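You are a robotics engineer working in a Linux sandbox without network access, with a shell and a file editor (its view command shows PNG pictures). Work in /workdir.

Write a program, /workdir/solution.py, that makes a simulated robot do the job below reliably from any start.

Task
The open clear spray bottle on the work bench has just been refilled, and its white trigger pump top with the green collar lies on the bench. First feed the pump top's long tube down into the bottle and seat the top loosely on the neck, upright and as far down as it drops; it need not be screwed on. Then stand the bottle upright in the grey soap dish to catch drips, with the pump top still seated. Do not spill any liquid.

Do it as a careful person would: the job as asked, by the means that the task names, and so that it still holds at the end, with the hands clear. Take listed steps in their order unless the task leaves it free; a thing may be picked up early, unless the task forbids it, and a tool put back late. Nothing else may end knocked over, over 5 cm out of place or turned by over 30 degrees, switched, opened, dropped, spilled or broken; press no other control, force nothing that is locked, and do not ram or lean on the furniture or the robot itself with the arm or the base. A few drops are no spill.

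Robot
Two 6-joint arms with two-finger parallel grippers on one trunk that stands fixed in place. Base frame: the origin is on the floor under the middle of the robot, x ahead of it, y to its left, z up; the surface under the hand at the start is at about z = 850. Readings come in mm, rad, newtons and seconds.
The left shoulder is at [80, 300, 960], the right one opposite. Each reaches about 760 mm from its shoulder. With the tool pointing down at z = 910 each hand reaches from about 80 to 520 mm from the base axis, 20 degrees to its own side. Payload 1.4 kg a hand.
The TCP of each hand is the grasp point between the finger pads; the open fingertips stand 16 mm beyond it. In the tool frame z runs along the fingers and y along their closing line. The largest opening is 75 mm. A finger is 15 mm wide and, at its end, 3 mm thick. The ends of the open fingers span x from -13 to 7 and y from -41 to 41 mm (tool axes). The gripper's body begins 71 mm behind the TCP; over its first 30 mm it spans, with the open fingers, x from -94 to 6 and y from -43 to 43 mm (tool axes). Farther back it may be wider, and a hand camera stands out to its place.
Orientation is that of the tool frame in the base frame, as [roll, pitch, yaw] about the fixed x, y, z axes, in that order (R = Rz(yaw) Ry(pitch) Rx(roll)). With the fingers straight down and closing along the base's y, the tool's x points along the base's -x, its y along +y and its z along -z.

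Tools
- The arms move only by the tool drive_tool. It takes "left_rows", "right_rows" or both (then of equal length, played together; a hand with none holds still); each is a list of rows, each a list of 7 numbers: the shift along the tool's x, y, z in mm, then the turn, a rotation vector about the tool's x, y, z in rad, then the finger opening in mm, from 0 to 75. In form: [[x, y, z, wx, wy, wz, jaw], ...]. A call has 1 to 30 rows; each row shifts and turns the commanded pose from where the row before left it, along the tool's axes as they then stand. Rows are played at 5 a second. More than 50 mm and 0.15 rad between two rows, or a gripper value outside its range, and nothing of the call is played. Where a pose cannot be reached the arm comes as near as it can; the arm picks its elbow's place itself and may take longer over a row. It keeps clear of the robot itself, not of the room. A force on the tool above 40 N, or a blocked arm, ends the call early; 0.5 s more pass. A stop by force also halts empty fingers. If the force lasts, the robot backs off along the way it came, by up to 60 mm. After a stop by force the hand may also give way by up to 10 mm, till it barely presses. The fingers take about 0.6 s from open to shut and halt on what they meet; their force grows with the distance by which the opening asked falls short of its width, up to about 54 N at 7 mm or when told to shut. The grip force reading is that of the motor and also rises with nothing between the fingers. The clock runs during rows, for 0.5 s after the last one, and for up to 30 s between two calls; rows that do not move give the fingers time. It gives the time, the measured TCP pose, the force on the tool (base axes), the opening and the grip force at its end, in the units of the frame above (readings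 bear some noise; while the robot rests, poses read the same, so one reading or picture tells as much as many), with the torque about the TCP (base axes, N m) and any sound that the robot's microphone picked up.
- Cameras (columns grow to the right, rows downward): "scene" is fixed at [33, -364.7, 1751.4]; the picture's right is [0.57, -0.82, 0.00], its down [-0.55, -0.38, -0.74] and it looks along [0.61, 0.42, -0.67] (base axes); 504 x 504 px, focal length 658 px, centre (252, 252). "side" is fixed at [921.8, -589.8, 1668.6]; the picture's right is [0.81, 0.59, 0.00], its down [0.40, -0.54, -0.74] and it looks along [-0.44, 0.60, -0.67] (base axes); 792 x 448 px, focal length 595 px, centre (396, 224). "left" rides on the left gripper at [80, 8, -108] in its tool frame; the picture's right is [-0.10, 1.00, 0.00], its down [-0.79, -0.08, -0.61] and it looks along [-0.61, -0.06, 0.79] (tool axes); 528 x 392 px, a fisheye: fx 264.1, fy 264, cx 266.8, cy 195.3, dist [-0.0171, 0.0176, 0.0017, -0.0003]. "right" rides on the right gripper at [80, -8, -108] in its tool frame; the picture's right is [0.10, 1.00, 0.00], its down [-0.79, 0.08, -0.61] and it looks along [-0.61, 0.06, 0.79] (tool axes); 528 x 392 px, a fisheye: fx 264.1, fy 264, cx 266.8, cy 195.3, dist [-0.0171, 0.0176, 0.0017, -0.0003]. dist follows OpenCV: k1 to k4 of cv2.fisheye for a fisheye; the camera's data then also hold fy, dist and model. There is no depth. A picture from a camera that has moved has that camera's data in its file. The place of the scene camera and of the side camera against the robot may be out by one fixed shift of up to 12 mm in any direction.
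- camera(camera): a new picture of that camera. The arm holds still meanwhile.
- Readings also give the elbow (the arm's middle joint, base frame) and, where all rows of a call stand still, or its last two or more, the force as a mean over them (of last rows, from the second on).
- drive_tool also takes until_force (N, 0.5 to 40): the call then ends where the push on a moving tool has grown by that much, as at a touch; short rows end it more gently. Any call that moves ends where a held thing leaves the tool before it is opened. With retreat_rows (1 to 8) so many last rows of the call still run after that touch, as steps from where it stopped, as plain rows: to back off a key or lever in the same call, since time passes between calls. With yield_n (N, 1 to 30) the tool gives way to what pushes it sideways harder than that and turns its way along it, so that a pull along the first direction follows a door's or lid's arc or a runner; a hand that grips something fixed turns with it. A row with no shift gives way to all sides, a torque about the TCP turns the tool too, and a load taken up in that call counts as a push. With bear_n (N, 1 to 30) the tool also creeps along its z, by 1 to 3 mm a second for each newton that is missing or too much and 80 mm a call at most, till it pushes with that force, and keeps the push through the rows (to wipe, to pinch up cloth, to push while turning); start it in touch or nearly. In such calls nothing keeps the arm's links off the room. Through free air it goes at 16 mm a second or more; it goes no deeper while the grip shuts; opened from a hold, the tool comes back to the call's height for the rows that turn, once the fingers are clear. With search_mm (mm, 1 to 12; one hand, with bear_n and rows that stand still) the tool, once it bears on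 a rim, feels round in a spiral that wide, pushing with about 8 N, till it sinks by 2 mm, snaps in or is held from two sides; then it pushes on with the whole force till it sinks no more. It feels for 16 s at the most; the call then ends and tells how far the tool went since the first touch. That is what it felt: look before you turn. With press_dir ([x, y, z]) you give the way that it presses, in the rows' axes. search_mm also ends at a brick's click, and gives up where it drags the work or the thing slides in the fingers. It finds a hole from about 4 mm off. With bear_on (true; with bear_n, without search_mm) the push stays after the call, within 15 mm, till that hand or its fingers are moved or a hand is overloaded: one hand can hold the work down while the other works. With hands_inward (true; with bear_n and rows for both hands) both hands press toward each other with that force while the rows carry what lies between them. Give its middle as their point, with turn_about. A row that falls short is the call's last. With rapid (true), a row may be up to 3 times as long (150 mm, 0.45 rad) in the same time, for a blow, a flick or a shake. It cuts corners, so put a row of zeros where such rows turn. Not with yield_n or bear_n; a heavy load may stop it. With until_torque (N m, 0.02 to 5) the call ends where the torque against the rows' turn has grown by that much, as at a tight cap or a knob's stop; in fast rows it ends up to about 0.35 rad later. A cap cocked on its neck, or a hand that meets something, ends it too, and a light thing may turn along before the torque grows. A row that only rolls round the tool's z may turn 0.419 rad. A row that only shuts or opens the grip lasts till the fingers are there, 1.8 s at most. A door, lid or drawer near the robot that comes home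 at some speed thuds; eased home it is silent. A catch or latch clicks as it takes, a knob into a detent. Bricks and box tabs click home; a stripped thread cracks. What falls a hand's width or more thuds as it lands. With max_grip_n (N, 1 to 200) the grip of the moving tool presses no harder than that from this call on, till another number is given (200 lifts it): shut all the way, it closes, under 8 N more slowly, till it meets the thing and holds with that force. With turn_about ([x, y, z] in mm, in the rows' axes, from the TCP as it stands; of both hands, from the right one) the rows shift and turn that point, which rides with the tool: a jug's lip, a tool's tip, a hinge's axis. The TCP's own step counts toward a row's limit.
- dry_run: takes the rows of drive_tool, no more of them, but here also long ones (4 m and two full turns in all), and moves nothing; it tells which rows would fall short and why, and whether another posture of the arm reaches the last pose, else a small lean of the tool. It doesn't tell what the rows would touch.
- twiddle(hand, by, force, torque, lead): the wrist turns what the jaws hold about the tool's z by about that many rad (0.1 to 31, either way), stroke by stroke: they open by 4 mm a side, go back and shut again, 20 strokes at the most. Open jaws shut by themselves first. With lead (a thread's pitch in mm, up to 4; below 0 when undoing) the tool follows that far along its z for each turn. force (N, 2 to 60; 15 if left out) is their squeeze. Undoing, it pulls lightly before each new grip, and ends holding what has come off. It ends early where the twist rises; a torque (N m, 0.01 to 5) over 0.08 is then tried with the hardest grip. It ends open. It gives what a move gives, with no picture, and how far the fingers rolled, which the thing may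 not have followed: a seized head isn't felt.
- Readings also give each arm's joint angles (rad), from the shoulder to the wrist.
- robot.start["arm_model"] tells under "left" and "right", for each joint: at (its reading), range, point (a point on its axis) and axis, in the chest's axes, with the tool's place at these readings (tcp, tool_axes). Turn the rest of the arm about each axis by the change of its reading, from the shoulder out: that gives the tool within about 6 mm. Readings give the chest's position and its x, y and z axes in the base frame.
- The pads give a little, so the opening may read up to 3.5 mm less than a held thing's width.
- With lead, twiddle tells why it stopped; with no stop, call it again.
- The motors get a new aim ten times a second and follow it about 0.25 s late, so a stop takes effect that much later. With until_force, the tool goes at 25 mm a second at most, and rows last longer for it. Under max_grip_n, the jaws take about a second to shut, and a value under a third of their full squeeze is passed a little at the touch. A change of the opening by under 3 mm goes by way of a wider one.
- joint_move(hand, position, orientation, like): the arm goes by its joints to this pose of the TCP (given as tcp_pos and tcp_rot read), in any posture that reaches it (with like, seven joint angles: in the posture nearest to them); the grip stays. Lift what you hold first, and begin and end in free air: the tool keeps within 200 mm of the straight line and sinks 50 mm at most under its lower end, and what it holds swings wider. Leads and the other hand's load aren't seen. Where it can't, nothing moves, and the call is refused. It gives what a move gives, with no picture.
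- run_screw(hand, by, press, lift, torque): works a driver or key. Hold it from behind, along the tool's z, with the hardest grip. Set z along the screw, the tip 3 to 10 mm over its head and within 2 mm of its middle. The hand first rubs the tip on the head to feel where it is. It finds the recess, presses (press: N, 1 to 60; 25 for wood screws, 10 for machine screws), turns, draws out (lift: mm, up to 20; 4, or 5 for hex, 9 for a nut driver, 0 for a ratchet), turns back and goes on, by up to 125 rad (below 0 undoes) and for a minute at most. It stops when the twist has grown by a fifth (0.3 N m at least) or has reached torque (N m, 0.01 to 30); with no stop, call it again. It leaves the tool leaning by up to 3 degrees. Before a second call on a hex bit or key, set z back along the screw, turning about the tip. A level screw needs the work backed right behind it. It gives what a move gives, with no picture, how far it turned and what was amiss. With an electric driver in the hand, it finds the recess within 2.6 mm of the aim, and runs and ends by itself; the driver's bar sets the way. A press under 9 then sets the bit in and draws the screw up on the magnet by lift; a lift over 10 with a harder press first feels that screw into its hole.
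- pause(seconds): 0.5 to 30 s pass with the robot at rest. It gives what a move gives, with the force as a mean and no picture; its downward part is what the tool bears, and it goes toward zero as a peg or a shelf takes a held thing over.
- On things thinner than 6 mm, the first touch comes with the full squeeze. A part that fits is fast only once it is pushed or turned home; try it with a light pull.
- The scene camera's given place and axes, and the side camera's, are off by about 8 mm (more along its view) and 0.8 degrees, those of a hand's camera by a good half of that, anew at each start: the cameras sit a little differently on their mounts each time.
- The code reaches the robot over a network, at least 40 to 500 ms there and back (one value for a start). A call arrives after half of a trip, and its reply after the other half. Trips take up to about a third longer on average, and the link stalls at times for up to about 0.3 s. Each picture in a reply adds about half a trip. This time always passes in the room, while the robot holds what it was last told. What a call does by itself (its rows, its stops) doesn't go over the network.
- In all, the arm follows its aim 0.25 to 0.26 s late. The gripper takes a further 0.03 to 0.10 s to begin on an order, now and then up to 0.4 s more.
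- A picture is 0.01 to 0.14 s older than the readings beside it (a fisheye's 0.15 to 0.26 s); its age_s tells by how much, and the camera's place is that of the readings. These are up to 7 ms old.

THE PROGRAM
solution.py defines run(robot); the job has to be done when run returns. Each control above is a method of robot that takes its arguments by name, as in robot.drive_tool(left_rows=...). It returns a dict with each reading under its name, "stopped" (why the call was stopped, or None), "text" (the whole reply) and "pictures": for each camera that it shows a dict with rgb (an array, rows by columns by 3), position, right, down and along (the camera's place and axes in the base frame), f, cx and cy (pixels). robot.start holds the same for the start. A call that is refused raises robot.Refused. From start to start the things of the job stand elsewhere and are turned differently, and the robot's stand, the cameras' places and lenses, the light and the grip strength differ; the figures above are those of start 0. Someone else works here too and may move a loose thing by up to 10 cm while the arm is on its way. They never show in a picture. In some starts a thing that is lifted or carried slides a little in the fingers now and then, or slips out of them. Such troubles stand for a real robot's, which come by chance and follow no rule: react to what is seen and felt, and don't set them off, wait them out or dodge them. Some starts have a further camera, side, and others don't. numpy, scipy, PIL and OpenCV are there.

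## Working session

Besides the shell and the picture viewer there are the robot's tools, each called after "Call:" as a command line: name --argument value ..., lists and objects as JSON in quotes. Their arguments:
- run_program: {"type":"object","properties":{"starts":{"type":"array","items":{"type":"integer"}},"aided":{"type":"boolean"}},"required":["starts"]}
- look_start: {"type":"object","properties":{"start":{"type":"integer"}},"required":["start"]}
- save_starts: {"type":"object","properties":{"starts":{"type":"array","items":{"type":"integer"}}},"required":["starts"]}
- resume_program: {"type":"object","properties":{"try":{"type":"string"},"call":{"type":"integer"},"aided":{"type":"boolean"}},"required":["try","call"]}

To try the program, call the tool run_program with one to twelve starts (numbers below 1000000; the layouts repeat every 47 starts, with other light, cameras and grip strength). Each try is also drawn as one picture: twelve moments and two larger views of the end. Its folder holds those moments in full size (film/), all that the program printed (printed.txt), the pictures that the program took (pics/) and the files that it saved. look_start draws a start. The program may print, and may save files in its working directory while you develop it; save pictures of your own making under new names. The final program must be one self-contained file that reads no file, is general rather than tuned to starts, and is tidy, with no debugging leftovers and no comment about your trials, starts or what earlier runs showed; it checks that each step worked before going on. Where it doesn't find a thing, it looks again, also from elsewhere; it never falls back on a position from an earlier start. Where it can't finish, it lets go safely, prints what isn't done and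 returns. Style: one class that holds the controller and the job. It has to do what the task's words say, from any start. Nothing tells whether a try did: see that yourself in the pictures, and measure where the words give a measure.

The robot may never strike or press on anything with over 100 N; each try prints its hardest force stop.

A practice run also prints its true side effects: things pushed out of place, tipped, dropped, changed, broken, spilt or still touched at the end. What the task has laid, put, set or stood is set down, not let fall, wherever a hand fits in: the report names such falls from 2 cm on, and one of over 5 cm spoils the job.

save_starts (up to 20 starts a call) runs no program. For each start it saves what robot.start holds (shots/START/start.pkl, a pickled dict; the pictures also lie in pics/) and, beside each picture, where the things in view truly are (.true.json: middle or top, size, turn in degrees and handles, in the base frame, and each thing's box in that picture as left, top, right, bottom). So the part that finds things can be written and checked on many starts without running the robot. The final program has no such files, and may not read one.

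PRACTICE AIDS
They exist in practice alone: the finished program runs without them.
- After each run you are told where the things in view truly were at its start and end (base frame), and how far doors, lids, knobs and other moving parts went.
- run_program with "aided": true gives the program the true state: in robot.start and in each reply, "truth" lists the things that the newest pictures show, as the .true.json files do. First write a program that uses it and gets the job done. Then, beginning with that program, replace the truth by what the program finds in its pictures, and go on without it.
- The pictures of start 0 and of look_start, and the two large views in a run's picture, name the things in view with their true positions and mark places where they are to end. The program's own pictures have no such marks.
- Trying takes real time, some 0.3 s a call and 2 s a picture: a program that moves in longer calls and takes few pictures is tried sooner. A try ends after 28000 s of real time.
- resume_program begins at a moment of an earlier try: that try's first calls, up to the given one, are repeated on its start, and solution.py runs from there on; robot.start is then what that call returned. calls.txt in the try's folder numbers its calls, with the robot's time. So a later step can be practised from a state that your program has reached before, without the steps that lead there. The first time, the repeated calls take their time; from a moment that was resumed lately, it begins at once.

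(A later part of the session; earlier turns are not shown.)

```bash
cd /workdir/dev; wc -l *.py; cat mk.sh; cat 10_head* 12_shapes* 20_arm*
```

```text
   86 base.py
  119 calib.py
   57 common.py
   74 devwrap.py
   19 e1.py
   36 e2.py
   11 e3.py
   45 e4.py
   17 e5.py
   60 lib.py
   58 mock.py
   49 shapefit.py
   12 t1.py
   11 t10.py
   13 t11.py
   15 t12.py
   11 t13.py
   19 t14.py
   21 t15.py
    8 t16.py
   14 t17.py
   18 t18.py
   22 t2.py
   13 t3.py
   27 t4.py
    4 t5.py
   18 t6.py
    7 t7.py
   15 t8.py
   22 t9.py
  901 total
#!/bin/bash
cd /workdir/dev
if [ "$1" = final ]; then cat parts/* > ../solution.py; else cat parts/* devwrap.py > ../solution.py; fi
python3 -c "import ast;ast.parse(open('/workdir/solution.py').read())"; wc -l ../solution.pycat: '10_head*': No such file or directory
cat: '12_shapes*': No such file or directory
cat: '20_arm*': No such file or directory
```

```bash
cd /workdir/dev; cat 24_move* 28_cal*
```

```text
cat: '24_move*': No such file or directory
cat: '28_cal*': No such file or directory
```

```bash
cd /workdir/dev; cat 30_see*
```

```text
cat: '30_see*': No such file or directory
```

```bash
cd /workdir/dev; cat 40_plan*
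```

```text
cat: '40_plan*': No such file or directory
```

```bash
cd /workdir/dev; cat 45_job* 49_run*
```

```text
cat: '45_job*': No such file or directory
cat: '49_run*': No such file or directory
```

```bash
cd /workdir/dev/parts; wc -l *; cat 10_head* 12_shapes* 20_arm*
```

```text
   48 10_head.py
   67 12_shapes.py
  160 20_arm.py
  162 24_move.py
  134 28_cal.py
  258 30_see.py
  135 40_plan.py
  311 45_job.py
    4 49_run.py
 1279 total
"""Seat a trigger pump top on its spray bottle, then stand the bottle in the soap dish.

Poses are 4 x 4 matrices in the base frame, in mm. A "read" pose is what the motors
report; all other poses are true ones, corrected by a calibration from the hand cameras.
A "hold" is the pose of a thing in the tool frame.
"""
from collections import namedtuple
from functools import cache

import cv2
import numpy as np
from numpy.linalg import inv, norm
from scipy import ndimage
from scipy.spatial import KDTree
from scipy.spatial.distance import cdist
from scipy.spatial.transform import Rotation

BENCH = 850.0
UP = np.array([0.0, 0.0, 1.0])
SIDE = {"left": 1.0, "right": -1.0}
OTHER = {"left": "right", "right": "left"}

# The arm: links from the shoulder out, the wrist in the tool frame, and for each joint the
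# range that is used, its stiffness (N m per rad) and how far friction makes it trail (rad).
LINKS = np.array([264.0, 252.3, 74.0])
WRIST = np.array([-44.0, 0.0, -166.4])
JOINT_LOW = np.array([-1.4, -0.65, 0.2, -1.29, -1.53, -2.06])
JOINT_HIGH = np.array([1.4, 2.05, 2.6, 1.77, 1.53, 2.06])
STIFFNESS = np.array([80.0, 80.0, 80.0, 10.0, 10.0, 10.0])
FRICTION = np.radians([0.2, 0.5, 0.4, 0.4, 0.35, 0.3])
FINGERTIPS = np.array([[6.2, -39.2, 16.0], [6.2, 39.2, 16.0]])
OPEN = 75.0
STANDOFF = 70.0
HOVER = 30.0
CARRY_HEIGHTS = np.array([15.0, 42.0, 70.0, 110.0, 160.0])
Plan = namedtuple("Plan", "thing hand grip goal")

# Places of the right camera, mirrored for the left: position, heading, pitch and roll.
CALIBRATION_LOOKS = [
    ((220, -440, 1100), 20, 42, 0), ((200, -430, 1250), 5, 40, -40),
    ((170, -300, 1270), 20, 34, 0), ((250, -250, 1300), 15, 25, 50),
    ((260, -170, 1200), 25, 45, 40), ((230, -130, 1080), -15, 35, 0),
    ((220, -220, 1130), 10, 35, -50)]
SURVEY_LOOKS = [
    ((240, -135, 1170), 0, 58, 0), ((210, -260, 1050), 12, 42, 0), ((210, -410, 1160), 22, 54, 0)]
FURTHER_LOOKS = [
    ((230, -320, 1200), -22, 56, 0), ((200, -150, 1120), 0, 76, 0),
    ((320, -180, 1290), 10, 54, 0), ((200, -400, 1120), 10, 74, 0)]

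# Heights on the bottle, in the dish and on the pump top, whose origin is the middle of its
# collar, with the nozzle toward +x. SEATED is that origin's height on the bottle.
WAIST, RIM, SEATED = 171.0, 238.0, 233.0
DISH_FLOOR = 9.0
COLLAR_EDGE, TUBE_TIP = -11.5, -217.0
FULL_DEPTH = RIM - SEATED - TUBE_TIP
WEIGHT = {"bottle": 2.6, "top": 0.3}
WIDTH = {"bottle": 40.0, "top": 32.0}
OPENING = {"bottle": OPEN, "top": 56.0}

# Each part is a stack of rings: height, half length, half width, squareness, shift along x.
# The head and the nozzle are stacked along x and shifted along z instead.
RINGS = {
    "body": [(0, 33.6, 19.6, 3, 0), (5, 36.3, 20.5, 3.2, 0), (40, 42.8, 21.5, 3.4, 0),
             (80, 47.2, 23.5, 3.3, 0), (110, 45.8, 26, 2.8, 0), (130, 42.8, 25.4, 2.7, 0),
             (145, 34.8, 23.6, 2.4, 0), (160, 22.3, 21.3, 2, 0)],
    "waist": [(160, 21.8, 21.8, 2, 0), (180, 22.3, 22.3, 2, 0), (195, 21, 21, 2, 0),
              (205, 17.8, 17.8, 2, 0)],
    "neck": [(205, 17.8, 17.8, 2, 0), (213, 13.6, 13.6, 2, 0), (236, 14, 14, 2, 0)],
    "dish": [(0.5, 46, 28.5, 4, 0), (8, 53, 35.6, 4.3, 0), (22.3, 61, 44, 4.5, 0)],
    "collar": [(-10.7, 16.9, 16.9, 2, 0), (10, 16.7, 16.7, 2, 0), (12, 15.6, 15.6, 2, 0)],
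    "tube": [(-217, 2.4, 2.4, 2, 6), (-170, 2.4, 2.4, 2, 2.4), (-110, 2.2, 2.2, 2, 0),
             (-28, 2, 2, 2, 0)],
    "head": [(-39.5, 5, 6, 2.5, 31), (-32, 13.5, 9.5, 3, 37), (-21, 20, 12, 3, 38),
             (0, 23, 12.3, 3, 34), (15, 19, 12, 3, 35.6), (28, 14, 10.7, 3, 39),
             (44, 9.5, 10, 3, 41)],
    "nozzle": [(45, 8.5, 8.5, 3, 41), (54, 7.7, 7.7, 3, 41), (57, 4.3, 4.3, 2.5, 41)]}
CLOSED_ENDS = {"body": (1, 0), "waist": (0, 0), "neck": (0, 1), "tube": (1, 0)}
# The shapes that are fitted to pictures, and what each part counts toward a match.
SHAPES = {"bottle": {"body": 1, "waist": 0.5, "neck": 0.3}, "dish": {"dish": 1},
          "top": {"collar": 1, "tube": 1, "head": 0.2, "nozzle": 0.2},
          "cap": {"collar": 1, "head": 0.3, "nozzle": 0.3},
          "collar": {"collar": 1}, "neck": {"neck": 1}}
GREEN_PARTS = ["collar", "nozzle"]

# For a first search: points of each thing, the map that they are looked up in, and a weight.
CIRCLE = np.array([(np.cos(a), np.sin(a), 0) for a in np.arange(8) * np.pi / 4])
PROBES = {
    "bottle": [(np.outer([135, 160, 180, 200, 215], UP), "bluish", 1),
               (CIRCLE * 22 + 15 * UP, "blue", 1)],
    "dish": [(CIRCLE * 35 + 15 * UP, "bluish", 1.2), (CIRCLE * 35 + 15 * UP, "blue", -0.7),
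             (CIRCLE * 90 + 15 * UP, "bluish", -1)],
    "top": [(np.vstack([np.eye(3), -np.eye(3)]) * 10, "greenish", 1)],
    "tube": [(np.outer(np.arange(-205, -30, 15), UP), "thin", 1)],
    "head": [([(52, 0, 41)], "spot", 1), ([(-28, 0, 38), (20, 0, 42), (36, 0, 40)], "pale", 1)]}
SPREAD = {"bottle": (10, 10, 4, 0.5, 0.5, 15), "dish": (10, 10, 1, 0, 0, 15),
          "top": (5, 5, 5, 4, 4, 12)}
HOLD_SPREAD = {"bottle": (3, 3, 5, 2, 2, 3), "top": (4, 4, 4, 3, 4, 6)}
PIVOTS = {"bottle": [0], "top": [0, 12, -12, 25, -25, 40, -40, 55, -55, 70, -70, 85, -85]}
FAIR_MATCH, CLEAR_MATCH = 0.38, 0.62
SHADOW = {"bottle": 70, "dish": 20, "top": 25}

# For keeping clear: balls (x, y, z, radius) that cover the hand, one finger and the things.
BALLS = {
    "hand": [(x, y, -88, 26) for x in (-18, -70) for y in (-20, 20)]
    + [(-44, 0, -128, 33), (10, 0, -113, 12), (40, 0, -113, 12), (77, 0, -111, 20)],
    "finger": [(-1, 2, 8, 8), (-8, 4, -10, 13), (-10, 7, -34, 16), (-34, 6, -34, 13),
               (-12, 11, -58, 18), (-45, 10, -56, 18), (-80, 6, -66, 15)],
    "bottle": [(x, 0, z, 28) for x in (-22, 22) for z in (28, 60, 92, 124)]
    + [(0, 0, 160, 25), (0, 0, 190, 24), (0, 0, 223, 17)],
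    "dish": [(x, y, 0, 26) for x in (-40, 0, 40) for y in (-22, 22)],
    "top": [(0, 0, 0, 19), (-19, 0, 38, 21), (14, 0, 38, 19), (45, 0, 41, 13), (34, 0, 10, 8),
            (41, 0, -14, 8)] + [(0, 0, z, 5) for z in range(-214, -20, 20)]}


FOREARM = np.vstack([np.linspace((1, 0, 0), (0, 1, 0), 6), (0, 0, 1)])
class SprayBottleJob:
    """The controller and the job. A step that fails raises RuntimeError."""

    def __init__(self, robot):
        self.robot = robot
        self.reading = robot.start
        self.command = {hand: self.read_pose(hand) for hand in SIDE}
        self.jaw = {hand: OPEN for hand in SIDE}
        self.load = {hand: 0.0 for hand in SIDE}
        self.start_joints = {hand: self.read_joints(hand) for hand in SIDE}
        self.joint_error = {hand: np.zeros(6) for hand in SIDE}
        self.base_error = {hand: np.zeros(3) for hand in SIDE}
        self.mount_error = {hand: np.eye(4) for hand in SIDE}
        self.unblocked = {}
        self.random = np.random.default_rng(0)
        self.surfaces = {part: self.surface(part) for part in RINGS}
        self.where = {}
        self.bench_edge = 0.0
        self.clutter = np.zeros((0, 4))
        self.holder = self.held = None
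        self.holds = {}
        self.way_out = {}

    # ---------------------------------------------------------------- geometry

    @staticmethod
    def frame(position=(0, 0, 0), turn=(0, 0, 0)):
        """The pose with this position and rotation vector."""
        pose = np.eye(4)
        pose[:3, :3] = cv2.Rodrigues(np.array(turn, float))[0]
        pose[:3, 3] = position
        return pose

    @staticmethod
    def turned(axis, degrees):
        """Turns about the axis "x", "y" or "z", as poses."""
        a, b = {"x": (1, 2), "y": (2, 0), "z": (0, 1)}[axis]
        angle = np.radians(degrees)
        pose = np.zeros(np.shape(angle) + (4, 4)) + np.eye(4)
        pose[..., a, a] = pose[..., b, b] = np.cos(angle)
        pose[..., b, a], pose[..., a, b] = np.sin(angle), -np.sin(angle)
        return pose

    @staticmethod
    def shifted(pose, shift):
        change = np.zeros(np.shape(shift)[:-1] + (4, 4))
        change[..., :3, 3] = shift
        return pose + change

    def raised(self, pose, height):
        return self.shifted(pose, np.multiply.outer(height, UP))

    def backed(self, pose, distance):
        return self.shifted(pose, -np.asarray(distance)[..., None] * pose[..., :3, 2])

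    def aimed(self, position, heading, pitch, roll=0.0):
        """Tool poses whose fingers point along a heading, pitched down and rolled (degrees)."""
        axes = self.turned("z", heading) @ self.turned("y", 90 + pitch) @ self.turned("z", roll)
        return self.shifted(axes, position)

    @staticmethod
    def placed(pose, points):
        return np.asarray(points, float) @ pose[:3, :3].T + pose[:3, 3]

    @staticmethod
    def turn_of(pose):
        return Rotation.from_matrix(pose[:3, :3]).as_rotvec()

    @staticmethod
    def heading_of(vector):
        return np.degrees(np.arctan2(vector[1], vector[0]))

    @staticmethod
    def tilt_of(pose):
        return np.degrees(np.arccos(np.clip(pose[2, 2], -1, 1)))

    @staticmethod
    def combinations(*choices):
        """One array for each list of choices; together they run through all combinations."""
        return np.reshape(np.meshgrid(*choices), (len(choices), -1))

    def apart(self, a, b):
        """The distance and the angle between two poses."""
        step = inv(a) @ b
        return norm(step[:3, 3]), norm(self.turn_of(step))

    # -------------------------------------------------------------- kinematics

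    @staticmethod
    def arm_root(hand):
        return np.array([60.0, 300.0 * SIDE[hand], 960.0])

    def joints(self, hand, read):
        """Joint angles of read poses; out of reach, the elbow comes out straight."""
        x, y, z = np.moveaxis(read[..., :3, :] @ np.r_[WRIST, 1] - self.arm_root(hand), -1, 0)
        swing = np.arctan2(y, x)
        axes = self.turned("z", -np.degrees(swing)) @ read
        lean = (np.arctan2(axes[..., 0, 2], axes[..., 2, 2]) + 1) % (2 * np.pi) - 1
        upper, fore, last = LINKS
        out, rise = np.hypot(x, y) - 20 - last * np.sin(lean), z - last * np.cos(lean)
        cosine = np.clip((out**2 + rise**2 - upper**2 - fore**2) / (2 * upper * fore), -1, 1)
        elbow = np.arccos(cosine)
        shoulder = np.arctan2(out, rise) - np.arctan2(fore * np.sin(elbow), upper + fore * cosine)
        return np.stack([swing, shoulder, elbow, lean - shoulder - elbow,
                         np.arcsin(np.clip(axes[..., 1, 2], -1, 1)),
                         np.arctan2(axes[..., 1, 0], axes[..., 1, 1])], axis=-1)

    def arm_points(self, hand, joints):
        """The elbow, the joint after it and the wrist."""
        swing, leans = joints[..., :1], np.cumsum(joints[..., 1:4], -1)
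        out, rise = 20 + np.cumsum(LINKS * np.sin(leans), -1), np.cumsum(LINKS * np.cos(leans), -1)
        return self.arm_root(hand) + np.stack([out * np.cos(swing), out * np.sin(swing), rise], -1)

    def forward(self, hand, joints):
        """The read pose of these joint angles."""
        swing, shoulder, elbow, bend, sway, roll = np.moveaxis(np.degrees(joints), -1, 0)
        axes = (self.turned("z", swing) @ self.turned("y", shoulder + elbow + bend)
                @ self.turned("x", -sway) @ self.turned("z", roll))
        wrist = self.arm_points(hand, joints)[..., 2, :]
        return self.shifted(axes, wrist - axes[..., :3, :3] @ WRIST)

    def pose_at(self, hand, joints):
        """The true pose at these read joint angles."""
        return self.shifted(self.forward(hand, joints + self.joint_error[hand]),
                            self.base_error[hand])

    def joints_for(self, hand, pose):
        """The read joint angles at which the tool truly has this pose."""
        return (self.joints(hand, self.shifted(pose, -self.base_error[hand]))
                - self.joint_error[hand])

    def slack(self, hand, poses):
        """How far the tightest joint stays from its end; negative if a pose is out of reach."""
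        joints = self.joints_for(hand, poses)
        return np.minimum(joints - JOINT_LOW, JOINT_HIGH - joints).min(-1)

    def read_pose(self, hand):
        turn = Rotation.from_euler("xyz", self.reading[hand + "_tcp_rot"]).as_rotvec()
        return self.frame(self.reading[hand + "_tcp_pos"], turn)

    def read_joints(self, hand):
        return self.joints(hand, self.read_pose(hand))

    def pose(self, hand):
        return self.pose_at(hand, self.read_joints(hand))

    def gap(self, hand):
        return self.reading[hand + "_finger_gap"]

    def bearing(self, hand, pose):
        return self.heading_of(pose[:3, 3] - self.arm_root(hand))

    def eye_pose(self, hand, eye, heading, pitch, roll=0.0):
        """The tool pose that puts the hand's camera at this place."""
        return self.aimed(eye, heading, pitch, roll) @ self.frame((-80, -8 * SIDE[hand], 108))

    def mirrored_look(self, hand, look):
        (x, y, z), heading, pitch, roll = look
        sign = -SIDE[hand]
        return self.eye_pose(hand, (x, sign * y, z), sign * heading, pitch, sign * roll)
```

```bash
cd /workdir/dev/parts; cat 24_move* 28_cal*
```

```text
    # ------------------------------------------------------------------ motion

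    @staticmethod
    def eased(steps):
        """Shares of a way that begin and end gently, none longer than one of so many steps."""
        even = np.linspace(0, 1, int(1.4 * steps) + 2)[1:]
        return 0.2 * even + 0.8 * even**2 * (3 - 2 * even)

    def line(self, start, end, step, turn):
        """Poses along a straight line, at most so many mm and rad apart."""
        steps = max(np.divide(self.apart(start, end), (step, turn)))
        whole_turn, whole_shift = self.turn_of(inv(start) @ end), (end - start)[:3, 3]
        return [self.shifted(start @ self.frame(turn=whole_turn * share), whole_shift * share)
                for share in (self.eased(steps) if steps > 1 else [1])]

    def arc(self, hand, start, end, step):
        """Joint angles along a straight line between two postures, about so many mm apart."""
        poses = self.forward(hand, np.linspace(start, end, 5))
        distance, angle = np.sum([self.apart(a, b) for a, b in zip(poses, poses[1:])], axis=0)
        return start + np.outer(self.eased(max(distance, 330 * angle) / step), end - start)

    def sag(self, hand, joints):
        """How far the soft joints give under the hand's load."""
        heights = self.forward(hand, joints + np.eye(7, 6) / 1000)[:, 2, 3]
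        return (heights[:6] - heights[6]) * self.load[hand] / STIFFNESS

    def commands(self, hand, postures, lag=0.0):
        """Read poses that lead the arm through postures, ahead by its friction and its sag."""
        path, before = [self.command[hand]], self.read_joints(hand)
        for joints in postures:
            way = np.clip((joints - before) / 0.015, -1, 1)
            lag, before = lag + np.maximum(FRICTION - lag * np.sign(way), 0) * way, joints
            aim = np.clip(joints + lag + self.sag(hand, joints), JOINT_LOW, JOINT_HIGH)
            path += self.line(path[-1], self.forward(hand, aim), 49, 0.148)
        return path[1:]

    def drive(self, paths, rest=1):
        """Play read poses for one or both hands."""
        count = max(len(path) for path in paths.values()) + rest
        for first in range(0, count, 30):
            rows, command = {hand + "_rows": [] for hand in paths}, dict(self.command)
            for hand, path in paths.items():
                for index in range(first, min(first + 30, count)):
                    pose = path[index] if index < len(path) else command[hand]
                    step, command[hand] = inv(command[hand]) @ pose, pose
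                    row = np.r_[step[:3, 3], self.turn_of(step), self.jaw[hand]]
                    rows[hand + "_rows"].append(row.tolist())
            self.reading = self.robot.drive_tool(**rows)
            stopped = self.reading["stopped"]
            cut_short = stopped or "out of reach" in self.reading["text"]
            for hand in paths:
                self.command[hand] = self.read_pose(hand) if cut_short else command[hand]
            for thing, hold in self.holds.items():
                self.where[thing] = self.pose(self.holder) @ hold
            if stopped:
                raise RuntimeError(f"a move was stopped: {stopped}")
            if cut_short:
                return

    def slide(self, hand, *goals, step=18.0):
        """Go straight through poses, allowing for how far the joints now trail their command."""
        now, poses = self.read_joints(hand), [self.pose(hand)]
        for goal in goals:
            poses += self.line(poses[-1], goal, step, step / 250)
        lag = self.joints(hand, self.command[hand]) - now - self.sag(hand, now)
        self.drive({hand: self.commands(hand, self.joints_for(hand, np.array(poses[1:])), lag)})

    def settle(self, hand, goal, within=2.0, step=18.0, tries=4):
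        """Go straight to a pose and correct until the tool is there."""
        for _ in range(tries):
            distance, angle = self.apart(self.pose(hand), goal)
            if distance < within and angle < 0.008 + 0.004 * within:
                return
            self.slide(hand, goal, step=step)

    def bear(self, hand, load):
        """Aim at where the hand now is, so that it bears this load (N) and presses on nothing."""
        self.load[hand] = load
        goal = self.commands(hand, [self.read_joints(hand)])[-1]
        self.drive({hand: self.line(self.command[hand], goal, 10, 0.04)})

    def set_jaw(self, hand, opening):
        self.jaw[hand] = opening
        self.drive({hand: []}, rest=2)

    # ----------------------------------------------------------- keeping clear

    @staticmethod
    def balls(name, poses):
        balls = np.array(BALLS[name], float)
        moved = np.column_stack([balls[:, :3], np.ones(len(balls))]) @ np.swapaxes(poses, -1, -2)
        moved[..., 3] = balls[:, 3]
        return moved

    def arm_balls(self, hand, poses, opening=None):
        """Balls that cover the forearm and the hand; with no opening given, also what it holds."""
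        forearm = FOREARM @ self.arm_points(hand, self.joints_for(hand, poses))
        balls = [np.insert(forearm, 3, 42, axis=-1), self.balls("hand", poses)]
        if opening is None and hand == self.holder:
            balls += [self.balls(thing, poses @ hold) for thing, hold in self.holds.items()]
        for side in (1, -1):
            shift = side * (opening or self.gap(hand)) / 2
            finger = self.shifted(np.diag([1, side, 1, 1]), (0, shift, 0))
            balls.append(self.balls("finger", poses @ finger))
        return np.concatenate(balls, -2)

    def obstacles(self, without=()):
        """Balls for the clutter and for the loose things that are not held."""
        return np.vstack([self.clutter] + [self.balls(thing, pose) for thing, pose in self.where.items()
                                           if thing not in without and thing not in self.holds])

    def all_obstacles(self, hand):
        """The obstacles together with the other arm."""
        return np.vstack([self.obstacles(), self.arm_balls(OTHER[hand], self.pose(OTHER[hand]))])

    @staticmethod
    def gaps(balls, others):
        """For each ball, the space between it and the nearest of the others."""
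        distances, nearest = KDTree(others[:, :3]).query(balls[..., :3], k=4)
        return (distances - others[nearest, 3]).min(-1) - balls[..., 3]

    def clearance(self, hand, poses, obstacles, opening=None):
        """The arm's distance from the obstacles, and its height over the bench."""
        balls = self.arm_balls(hand, poses, opening)
        return self.gaps(balls, obstacles).min(-1), (balls[..., 2] - balls[..., 3]).min(-1) - BENCH

    def travel(self, hand, goal):
        """Go to a pose by the shortest way that keeps clear, over at most two stopovers."""
        start, obstacles = self.pose(hand), self.all_obstacles(hand)
        stops = [self.mirrored_look(hand, look) for look in SURVEY_LOOKS + CALIBRATION_LOOKS[:4]]
        for pose in (start, goal):
            inward = -self.turned("z", self.bearing(hand, pose))[:3, 0]
            stops += [self.backed(pose, 60)] + [
                self.shifted(pose, back * inward + rise * UP) for back, rise
                in ((0, 80), (0, 170), (40, 280), (70, 0), (70, 110), (150, 40), (150, 200))]
        joints = self.joints_for(hand, np.array([start, goal] + stops)).clip(JOINT_LOW, JOINT_HIGH)
        poses = self.pose_at(hand, joints)
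        costs = cdist(joints, joints) * 100 + cdist(poses[:, :3, 3], poses[:, :3, 3]) + 30
        if hand == self.holder:
            costs += 3 * np.maximum(self.bench_edge + 90 - poses[:, 0, 3], 0)
        between = range(2, len(joints))
        routes = sorted([(0, 1)] + [(0, a, 1) for a in between]
                        + [(0, a, b, 1) for a in between for b in between if a != b],
                        key=lambda route: costs[route[:-1], route[1:]].sum())
        room_at_ends = np.minimum(*self.clearance(hand, poses[:2], obstacles))

        @cache
        def leeway(a, b):
            postures = np.linspace(joints[a], joints[b], int(costs[a, b] / 20) + 3)
            room = np.minimum(*self.clearance(hand, self.pose_at(hand, postures), obstacles))
            wanted = (room_at_ends + 120 * cdist(postures, joints[:2]) - 5).min(1, initial=30)
            return (room - wanted).min()

        for shortfall in (0, 15):
            for route in routes:
                legs = list(zip(route, route[1:]))
                if all(leeway(a, b) > -shortfall for a, b in legs):
                    step = 36 if hand == self.holder else 47
                    postures = [self.arc(hand, joints[a], joints[b], step) for a, b in legs]
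                    return self.drive({hand: self.commands(hand, np.vstack(postures))})
        raise RuntimeError(f"the {hand} arm has no clear way")

    # ----------------------------------------------------------------- cameras

    def look(self, hand):
        """A new picture of a hand's camera, with the camera's true pose."""
        view = dict(self.robot.camera(camera=hand)["pictures"][hand])
        axes = Rotation.from_matrix(np.column_stack([view["right"], view["down"], view["along"]]))
        read = self.read_pose(hand)
        view.update(hand=hand, joints=self.joints(hand, read),
                    mount=inv(read) @ self.frame(view["position"], axes.as_rotvec()))
        view["pose"] = self.camera_pose(view)
        return view

    def camera_pose(self, view, play=0.0):
        hand = view["hand"]
        return self.pose_at(hand, view["joints"] + play) @ view["mount"] @ self.mount_error[hand]

    @staticmethod
    def stretch(view, angle):
        return 1 + sum(k * angle ** (2 * i + 2) for i, k in enumerate(view["dist"]))

    def project(self, view, points):
        """Pixels of points in a fisheye picture."""
        local = (np.asarray(points, float) - view["pose"][:3, 3]) @ view["pose"][:3, :3]
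        radius = np.hypot(local[..., 0], local[..., 1]) + 1e-9
        angle = np.arctan2(radius, local[..., 2])
        scale = (angle * self.stretch(view, np.minimum(angle, 1.5)) / radius)[..., None]
        return local[..., :2] * scale * [view["f"], view["fy"]] + [view["cx"], view["cy"]]

    # ------------------------------------------------------------- calibration

    def find_gripper(self, views):
        """Mask the gripper, which is dark in all of a hand's pictures, and return its tips."""
        stack = np.array([cv2.GaussianBlur(view["rgb"].max(2).astype(np.float32), (0, 0), 0.6)
                          for view in views])
        steady = np.median(stack / np.percentile(stack, 70, axis=(1, 2), keepdims=True), axis=0)
        view = views[0]
        dark = cv2.morphologyEx(np.uint8(steady < 0.6), cv2.MORPH_CLOSE, np.ones((15, 15)))
        self.unblocked[view["hand"]] = 1 - cv2.dilate(dark, np.ones((7, 7)))
        tips = []
        for guess in self.project({**view, "pose": view["mount"]}, FINGERTIPS):
            left, top = guess.astype(int) - 25
            patch = cv2.resize(steady[top:top + 60, left:left + 50], None, fx=4, fy=4,
                               interpolation=cv2.INTER_CUBIC)
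            labels, _ = ndimage.label(patch < np.percentile(patch, [3, 70]).mean())
            rows, columns = np.nonzero(labels == 1 + np.bincount(labels.ravel())[1:].argmax())
            apex = columns[rows <= rows.min() + 5].mean()
            tips.append([left + (apex + 0.5) / 4 - 0.5, top + rows.min() / 4 - 0.5])
        return np.array(tips)

    def features(self, view):
        """Rays (camera axes) and descriptors of keypoints, found in an upright panorama."""
        def direction(column, row):
            around, up = column / 330 - 1.5, row / 330 - 1.3
            return np.stack([np.cos(up) * np.cos(around), np.cos(up) * np.sin(around),
                             np.sin(up)], axis=-1)

        rays = direction(*np.meshgrid(np.arange(990), np.arange(660)))
        pixels = self.project(view, view["pose"][:3, 3] + rays).astype(np.float32)
        grey = cv2.GaussianBlur(view["rgb"].mean(2), (0, 0), 0.7)
        grey = np.uint8(np.clip(grey * 140 / np.percentile(grey, 70), 0, 255))
        panorama = cv2.remap(grey, pixels, None, cv2.INTER_CUBIC, borderMode=cv2.BORDER_REPLICATE)
        mask = cv2.remap(self.unblocked[view["hand"]], pixels, None, cv2.INTER_NEAREST)
        sift = cv2.SIFT_create(nfeatures=900, contrastThreshold=0.015, enable_precise_upscale=True)
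        found = sift.detect(panorama, cv2.erode(mask, np.ones((13, 13))))
        upright = {key.pt: cv2.KeyPoint(*key.pt, key.size, 0, key.response, key.octave)
                   for key in found if key.size < 14}
        keys, descriptors = sift.compute(panorama, list(upright.values()))
        if len(keys) < 2:
            return np.zeros((2, 3)), np.zeros((2, 128))
        rays = direction(*np.array([key.pt for key in keys]).T) @ view["pose"][:3, :3]
        return rays, np.sqrt(descriptors / descriptors.sum(1, keepdims=True))

    def match_features(self, views):
        """For each match between two pictures: their two indices and the two rays."""
        features = [self.features(view) for view in views]
        pairs, rays = [], []
        for i, (rays_i, descriptors_i) in enumerate(features):
            for j, (rays_j, descriptors_j) in enumerate(features[:i]):
                distance = np.sqrt(np.maximum(2 - 2 * descriptors_i @ descriptors_j.T, 0))
                partner, ranked = distance.argmin(1), np.sort(distance, axis=1)
                good = ((distance.argmin(0)[partner] == np.arange(len(partner)))
                        & (ranked[:, 0] < np.minimum(0.75 * ranked[:, 1], 0.35)))
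                pairs += [(i, j)] * good.sum()
                rays += zip(rays_i[good], rays_j[partner[good]])
        return np.array(pairs), np.array(rays)

    def set_errors(self, errors):
        """Adopt joint offsets and camera mount errors. The TCP reads true at the start pose."""
        for hand, values in zip(SIDE, errors.reshape(2, 12)):
            start = self.start_joints[hand]
            self.joint_error[hand] = values[:6]
            self.mount_error[hand] = self.frame(values[6:9], values[9:])
            self.base_error[hand] = (self.forward(hand, start)
                                     - self.forward(hand, start + values[:6]))[:3, 3]

    def calibrate(self, views):
        """Find the errors with which rays to the same features meet and the fingertips fit."""
        own = {hand: [view for view in views if view["hand"] == hand] for hand in SIDE}
        tips = {hand: self.find_gripper(own[hand]) for hand in SIDE}
        pairs, rays = self.match_features(views)
        count = len(pairs)
        arm = np.r_[np.radians([0.2, 0.2, 0.2, 3, 3, 3]), 3, 3, 6, np.radians([0.4, 0.4, 0.4])]
        play = np.radians([0.12, 0.06, 0.06, 0.06, 0.06, 0.06])
        spread = np.r_[arm, arm, np.tile(play, len(views))]

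        def misfit(scaled):
            errors = scaled * spread
            self.set_errors(errors[:24])
            poses = np.array([self.camera_pose(view, wobble) for view, wobble
                              in zip(views, errors[24:].reshape(-1, 6))])[pairs]
            world = np.einsum("nkij,nkj->nki", poses[..., :3, :3], rays)
            normals = np.cross((poses[:, 1, :3, 3] - poses[:, 0, :3, 3])[:, None], world)
            skew = (normals[:, 0] * world[:, 1]).sum(1) / norm(normals, axis=(1, 2))
            parts = [skew * views[0]["f"]]
            for hand, (view, *_) in own.items():
                mounted = {**view, "pose": view["mount"] @ self.mount_error[hand]}
                parts.append((self.project(mounted, FINGERTIPS) - tips[hand]).ravel())
            return np.concatenate(parts)

        scaled, unit = np.zeros(len(spread)), np.eye(len(spread))
        for tolerance in (15, 6, 3, 1.5, 0.8, 0.5, 0.5):
            residual = misfit(scaled)
            slope = np.column_stack([misfit(scaled + 0.01 * axis) - residual for axis in unit]) * 100
            step = np.zeros(len(spread))
            for _ in range(5):
                trust = 1 / (1 + ((residual + slope @ step)[:count] / tolerance) ** 2)
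                weighted = slope.T * np.r_[trust / max(tolerance, 0.7) ** 2, np.full(8, 11.0)]
                step = -np.linalg.solve(weighted @ slope + unit, weighted @ residual + scaled)
            scaled += step
        agreeing = (np.abs(misfit(scaled)[:count]) < 1).sum()
        for view, wobble in zip(views, (scaled * spread)[24:].reshape(-1, 6)):
            view["pose"] = self.camera_pose(view, wobble)
        return agreeing
```

```bash
cd /workdir/dev/parts; cat 30_see*
```

```text
    # -------------------------------------------------------------- perception

    @staticmethod
    def surface(part):
        """A grid of points and normals on a part."""
        rings = np.array(RINGS[part], float)
        lids, (first, last) = rings[[0, -1]] * [1, 0.7, 0.7, 1, 1], CLOSED_ENDS.get(part, (1, 1))
        rings = np.vstack([lids[:first], rings, lids[1:1 + last]])
        run = np.r_[0, np.cumsum(np.ceil(np.hypot(*np.diff(rings[:, :2], axis=0).T) / 1.5))]
        height, length, width, square, shift = (
            np.interp(np.arange(run[-1] + 1), run, values)[:, None] for values in rings.T)
        angle = np.linspace(0, 2 * np.pi, 17 if part == "tube" else 81)
        radius = (abs(np.cos(angle)) ** square + abs(np.sin(angle)) ** square) ** (-1 / square)
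        points = np.stack([shift + length * radius * np.cos(angle),
                           width * radius * np.sin(angle), height + 0 * angle], axis=-1)
        normals = np.cross(np.gradient(points, axis=1), np.gradient(points, axis=0))
        grid = np.stack([points, normals / norm(normals, axis=-1, keepdims=True)], 2)
        return grid[..., ::-1] if part in ("head", "nozzle") else grid

    def maps(self, view):
        """Colour evidence. Bottle, tube and dish are all a little bluer than bench and walls."""
        if "maps" not in view:
            unblocked = self.unblocked[view["hand"]] > 0
            colour = cv2.GaussianBlur(np.float32(view["rgb"]), (0, 0), 0.8)
            colour /= np.median(colour[unblocked], axis=0)
            red, green, blue = np.log(colour + 0.2).transpose(2, 0, 1)
            tint = blue - (red + green) / 2
            greenness = np.minimum(green - red, 2.5 * (green - blue))
            greenish = np.clip((greenness - 0.1) / 0.15, 0, 1) * (tint > -0.05)
            spot = cv2.dilate(greenish, np.ones((7, 7)))
            ridge = cv2.morphologyEx(tint, cv2.MORPH_TOPHAT, np.ones((13, 13))) * (1 - spot)
            dark = np.uint8((colour.max(2) < 0.35) & (greenness < 0.1) & (tint < 0.06))
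            view["maps"] = {
                "tint": tint, "green": greenness / 5, "greenish": greenish, "spot": spot,
                "free": np.float32(unblocked & (cv2.dilate(dark, np.ones((3, 3))) == 0)),
                "pale": np.clip(tint / 0.03, 0, 1),
                "bluish": np.clip((tint - 0.02) / 0.03, 0, 1) * (tint < 0.45),
                "blue": np.clip((tint - 0.13) / 0.05, 0, 1) * (tint < 0.45),
                "thin": cv2.dilate(np.clip((ridge - 0.02) / 0.02, 0, 1), np.ones((5, 5)))}
        return view["maps"]

    def sample(self, view, name, pixels):
        """A map's values at pixels; zero outside the picture."""
        return ndimage.map_coordinates(self.maps(view)[name], [pixels[..., 1], pixels[..., 0]],
                                       order=1)

    def rate(self, probes, views, places, turns):
        """How well the colours at a thing's probes fit, for many places or many turns."""
        rating = 0
        for points, name, weight in PROBES[probes]:
            points = np.asarray(points, float) @ np.swapaxes(turns, -1, -2) + places[..., None, :]
            hits, seen = 0, 0
            for view in views:
                pixels = self.project(view, points)
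                free = self.sample(view, "free", pixels)
                hits, seen = hits + free * self.sample(view, name, pixels), seen + free
            rating += weight * hits.mean(-1) / np.maximum(seen.mean(-1), 2)
        return rating

    def outline(self, part, view, pose):
        """Points on a part's silhouette in a picture: in its own axes, as pixels, and inward."""
        grid = self.surfaces[part]
        eye = self.placed(inv(pose), view["pose"][:3, 3])
        facing = ((eye - grid[:, :, 0]) * grid[:, :, 1]).sum(-1)
        found = []
        for cells, values in ((grid, facing), (grid.swapaxes(0, 1), facing.T)):
            flips = values[:-1] * values[1:] < 0
            before, after = values[:-1][flips, None, None], values[1:][flips, None, None]
            found.append((cells[:-1][flips] * after - cells[1:][flips] * before) / (after - before))
        points, normals = np.concatenate(found).swapaxes(0, 1)
        pixels = self.project(view, self.placed(pose, points))
        inward = self.project(view, self.placed(pose, points - 0.1 * normals)) - pixels
        inward /= norm(inward, axis=1, keepdims=True)
        _, keep = np.unique((pixels - 2 * inward) // 3 @ [1, 4096], return_index=True)
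        return points[keep], pixels[keep], inward[keep]

    def edge_profiles(self, part, view, pixels, inward, offsets):
        """How clearly a part's colour begins at each offset from its outline, and could at best."""
        where = pixels[:, None] + inward[:, None] * offsets[:, None]
        colour = self.sample(view, "green" if part in GREEN_PARTS else "tint", where)
        free = self.sample(view, "free", where)

        def farther_in(values, distance):
            return ndimage.shift(values, (0, -2 * distance), order=0, mode="nearest")

        outside = farther_in(ndimage.uniform_filter1d(colour, 5), -3)
        contrast = farther_in(colour, 1 if part == "tube" else 2) - outside
        rise = np.gradient(colour, offsets, axis=1)
        strength = np.maximum(rise, 0) / np.hypot(ndimage.maximum_filter1d(rise, 9), 0.005)
        strength *= np.clip((contrast - 0.008) / 0.017, 0, 1)
        if part in GREEN_PARTS:
            free, plain = farther_in(free, 3), 1
        else:
            plain = np.clip((0.08 - abs(outside)) / 0.04, 0, 1) * (contrast > -0.02)
        return strength * free * (0.15 + 0.85 * plain), free * (0.35 + 0.65 * plain)

    def sway(self, view, place):
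        """Three shifts by which a place may seem off in a picture: across, up and along the sight."""
        sight = place - view["pose"][:3, 3]
        distance = norm(sight)
        axes = self.aimed(place, self.heading_of(sight), -np.degrees(np.arcsin(sight[2] / distance)))
        return (axes[:3, :3] * (np.array([1.5, 1, 0]) + distance * np.array([3, 3, 30]) / 1000)).T

    def fit(self, shape, views, start, spread):
        """The pose near start at which a shape's outline best follows the colour edges.

        spread is the doubt about start: mm along the base's axes, degrees about its own.
        Returns the pose and its match, from 0 to 1.
        """
        doubts = np.array([np.diag(spread[:3]), np.diag(np.radians(spread[3:]))]
                          + [self.sway(view, start[:3, 3]) for view in views])
        guess, pose = np.zeros((len(doubts), 3)), start
        for reach in (45, 15, 6):
            offsets = np.arange(-reach - 3, reach + 3.1, 0.5)
            profiles, slopes, owners = [], [], []
            for index, view in enumerate(views, 2):
                seen = self.shifted(pose, guess[index] @ doubts[index])
                for part in SHAPES[shape]:
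                    points, pixels, inward = self.outline(part, view, seen)
                    nudged = self.project(view, self.placed(seen, points) + np.eye(3)[:, None] / 10)
                    slope = np.zeros((len(points),) + guess.shape)
                    slope[:, 0] = slope[:, index] = 10 * ((nudged - pixels) * inward).sum(2).T
                    slope[:, 1] = np.cross(points, slope[:, 0] @ seen[:3, :3])
                    slopes.append(np.einsum("kij,nkj->nki", doubts, slope).reshape(-1, guess.size))
                    profiles.append(self.edge_profiles(part, view, pixels, inward, offsets))
                    owners += [part] * len(points)
            (strength, free), slope = np.concatenate(profiles, axis=1), np.concatenate(slopes)
            step = self.best_step(strength, offsets, slope, guess.ravel(), reach / 45)
            guess += step.reshape(-1, 3)
            pose = self.shifted(pose @ self.frame(turn=step[3:6] @ doubts[1]), step[:3] @ doubts[0])
        near = np.abs(offsets - (slope @ step)[:, None]) < 0.8
        strength, free, owners = (strength * near).max(1), (free * near).max(1), np.array(owners)
        member = np.array([owners == part for part in SHAPES[shape]])
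        weights = (np.minimum(member @ free, 40) + 5) * list(SHAPES[shape].values())
        return pose, np.average(member @ strength / (member @ free + 3), weights=weights)

    def best_step(self, strength, offsets, slope, guess, doubt):
        """The step that lays most outline points on edges: a narrowing search, then a polish."""
        useful = strength.max(1) > 0.1
        strength, slope, step = strength[useful] ** 2, slope[useful], np.zeros(len(guess))
        if len(slope) < 5:
            return step
        doubt = np.eye(len(step)) * doubt**2
        for _ in range(10):
            steps = self.random.multivariate_normal(step, doubt, 300, method="cholesky")
            shifts = steps @ slope.T
            width = max(np.median(shifts.std(0)) / 2, 0.5)
            table = ndimage.gaussian_filter1d(strength, 2 * width) * np.hypot(1, width)
            table[:, [0, -1]] = 0
            cells = np.clip(2 * (shifts - offsets[0]) + 0.5, 0, len(offsets) - 1).astype(int)
            merit = table[np.arange(len(table)), cells].sum(1) - ((guess + steps) ** 2).sum(1)
            best = steps[np.argsort(merit)[-40:]]
            doubt = 0.8 * (best - step).T @ (best - step) / 40 + 0.1 * doubt
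            step = best.mean(0)
        for width in (2.5, 2, 1.5, 1.5, 1.2, 1.2):
            pull = strength ** 2 * np.exp(-0.5 * ((offsets - (slope @ step)[:, None]) / width) ** 2)
            mass = pull.sum(1) + 1e-9
            weighted = slope.T * mass / (mass + 1)
            step = np.linalg.solve(weighted @ slope + 2 * np.eye(len(step)),
                                   weighted @ (pull @ offsets / mass) - 2 * guess)
        return step

    def first_guesses(self, thing, views, place):
        """Poses from which to fit a thing that seems to be at a place."""
        if thing != "top":
            return self.shifted(self.turned("z", np.arange(0, 180, 45)), place)
        nearby = place + np.mgrid[-8:9:2, -8:9:2, -8:9:2].reshape(3, -1).T
        place = nearby[self.rate("top", views, nearby, np.eye(3)).argsort()[-40:]].mean(0)
        turns = Rotation.random(16000, self.random).as_matrix()
        turns = turns[place[2] + TUBE_TIP * turns[:, 2, 2] > BENCH - 12]
        rating, guesses = self.rate("tube", views, place, turns), []
        for _ in range(2):
            turn = turns[rating.argmax()]
            rating[turns[:, :, 2] @ turn[:, 2] > 0.98] = 0
            rolled = turn @ self.turned("z", np.arange(0, 360, 10))[:, :3, :3]
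            fitness = ndimage.uniform_filter1d(self.rate("head", views, place, rolled), 3, mode="wrap")
            guesses.append(self.frame(place, self.turn_of(rolled[fitness.argmax()])))
        return guesses

    def search(self, thing, views, low, high):
        """Poses and matches for the likeliest places of a thing between two corners."""
        places = np.mgrid[tuple(slice(a, b + 1, 9.0) for a, b in zip(low, high))].reshape(3, -1).T
        if thing == "top":
            green = sum(self.sample(view, "spot", self.project(view, places)) for view in views)
            places = places[green.argsort()[-8000:]]
        rating, found = self.rate(thing, views, places, np.eye(3)), []
        for _ in range(4):
            if rating.max() < 0.3 or any(match > CLEAR_MATCH for _, match in found):
                break
            place = places[rating.argmax()]
            rating[norm(places - place, axis=1) < 45] = 0
            found += [self.fit(thing, views, guess, SPREAD[thing])
                      for guess in self.first_guesses(thing, views, place)]
        return found

    def note(self, thing, found):
        """Adopt the best of some poses and matches, if it is good enough."""
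        pose, match = max(found, key=lambda entry: entry[1], default=(None, 0))
        if match > FAIR_MATCH:
            self.where[thing] = pose
            if thing == self.held:
                self.holds[thing] = inv(self.pose(self.holder)) @ pose
        return match > FAIR_MATCH

    def locate(self, thing, views, low=(230, -650, BENCH), high=(900, 550, BENCH)):
        """Find a loose thing where it was last seen, or else between two corners."""
        found = []
        if thing in self.where:
            found.append(self.fit(thing, views, self.where[thing], SPREAD[thing]))
        if not found or found[0][1] < CLEAR_MATCH:
            found += self.search(thing, views, low, high)
        return self.note(thing, found)

    def shape_of(self, thing):
        return "cap" if thing == "top" and self.tube_depth() > 120 else thing

    def confirm(self, thing, views):
        """Check that a loose thing is still where it was, and refine its pose."""
        shape, before = self.shape_of(thing), self.where[thing]
        pose, match = self.fit(shape, views, before, SPREAD[thing])
        if match < FAIR_MATCH or self.apart(pose, before)[0] > 12:
            raise RuntimeError(f"the {thing} is not seen where it was")
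        self.where[thing] = self.fit(shape, views, before, np.divide(SPREAD[thing], 2.5))[0]

    def check_hold(self, views):
        """Measure how the held thing now sits between the fingers, where it may slide or pivot."""
        thing, tool, found = self.held, self.pose(self.holder), []
        for pivot in PIVOTS[thing]:
            if self.gap(self.holder) > 15 and not any(match > CLEAR_MATCH for _, match in found):
                start = tool @ self.turned("y", pivot) @ self.holds[thing]
                pose, match = self.fit(self.shape_of(thing), views, start, HOLD_SPREAD[thing])
                found.append((pose, match - abs(pivot) / 500))
        if not self.note(thing, found):
            raise RuntimeError(f"the {thing} is not seen in the fingers")

    def pooled(self, views, name, points):
        """A map's values at points, view by view, masked where a view does not show them."""
        pixels = [self.project(view, points) for view in views]
        return np.ma.array([self.sample(view, name, at) for view, at in zip(views, pixels)],
                           mask=[self.sample(view, "free", at) < 0.99
                                 for view, at in zip(views, pixels)])

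    def find_bench_edge(self, views):
        """The bench begins where the green of the cabinet under it ends."""
        points = np.moveaxis(np.mgrid[200:640:5.0, -400:300:10.0, BENCH:BENCH + 1], 0, -1)[:, :, 0]
        green = np.ma.median(self.pooled(views, "green", points), axis=(0, 2))
        self.bench_edge = points[(green[:-4] - green[4:]).argmax() + 2, 0, 0]

    def map_clutter(self, views):
        """Whatever else stands on the bench: columns that look coloured from all sides."""
        places = np.mgrid[self.bench_edge + 60:900:25, -650:551:25, BENCH + 12:BENCH + 240:25]
        balls = np.insert(np.moveaxis(places, 0, -1), 3, 18, axis=-1)
        tint = abs(self.pooled(views, "tint", balls[..., :3]))
        solid = (tint.count(0) >= 4) & (tint.min(0).filled(0) > 0.02)
        for thing, pose in self.where.items():
            solid &= self.gaps(balls, self.balls(thing, pose)) > SHADOW[thing]
        self.clutter = balls[np.logical_and.accumulate(solid, axis=2)]
```

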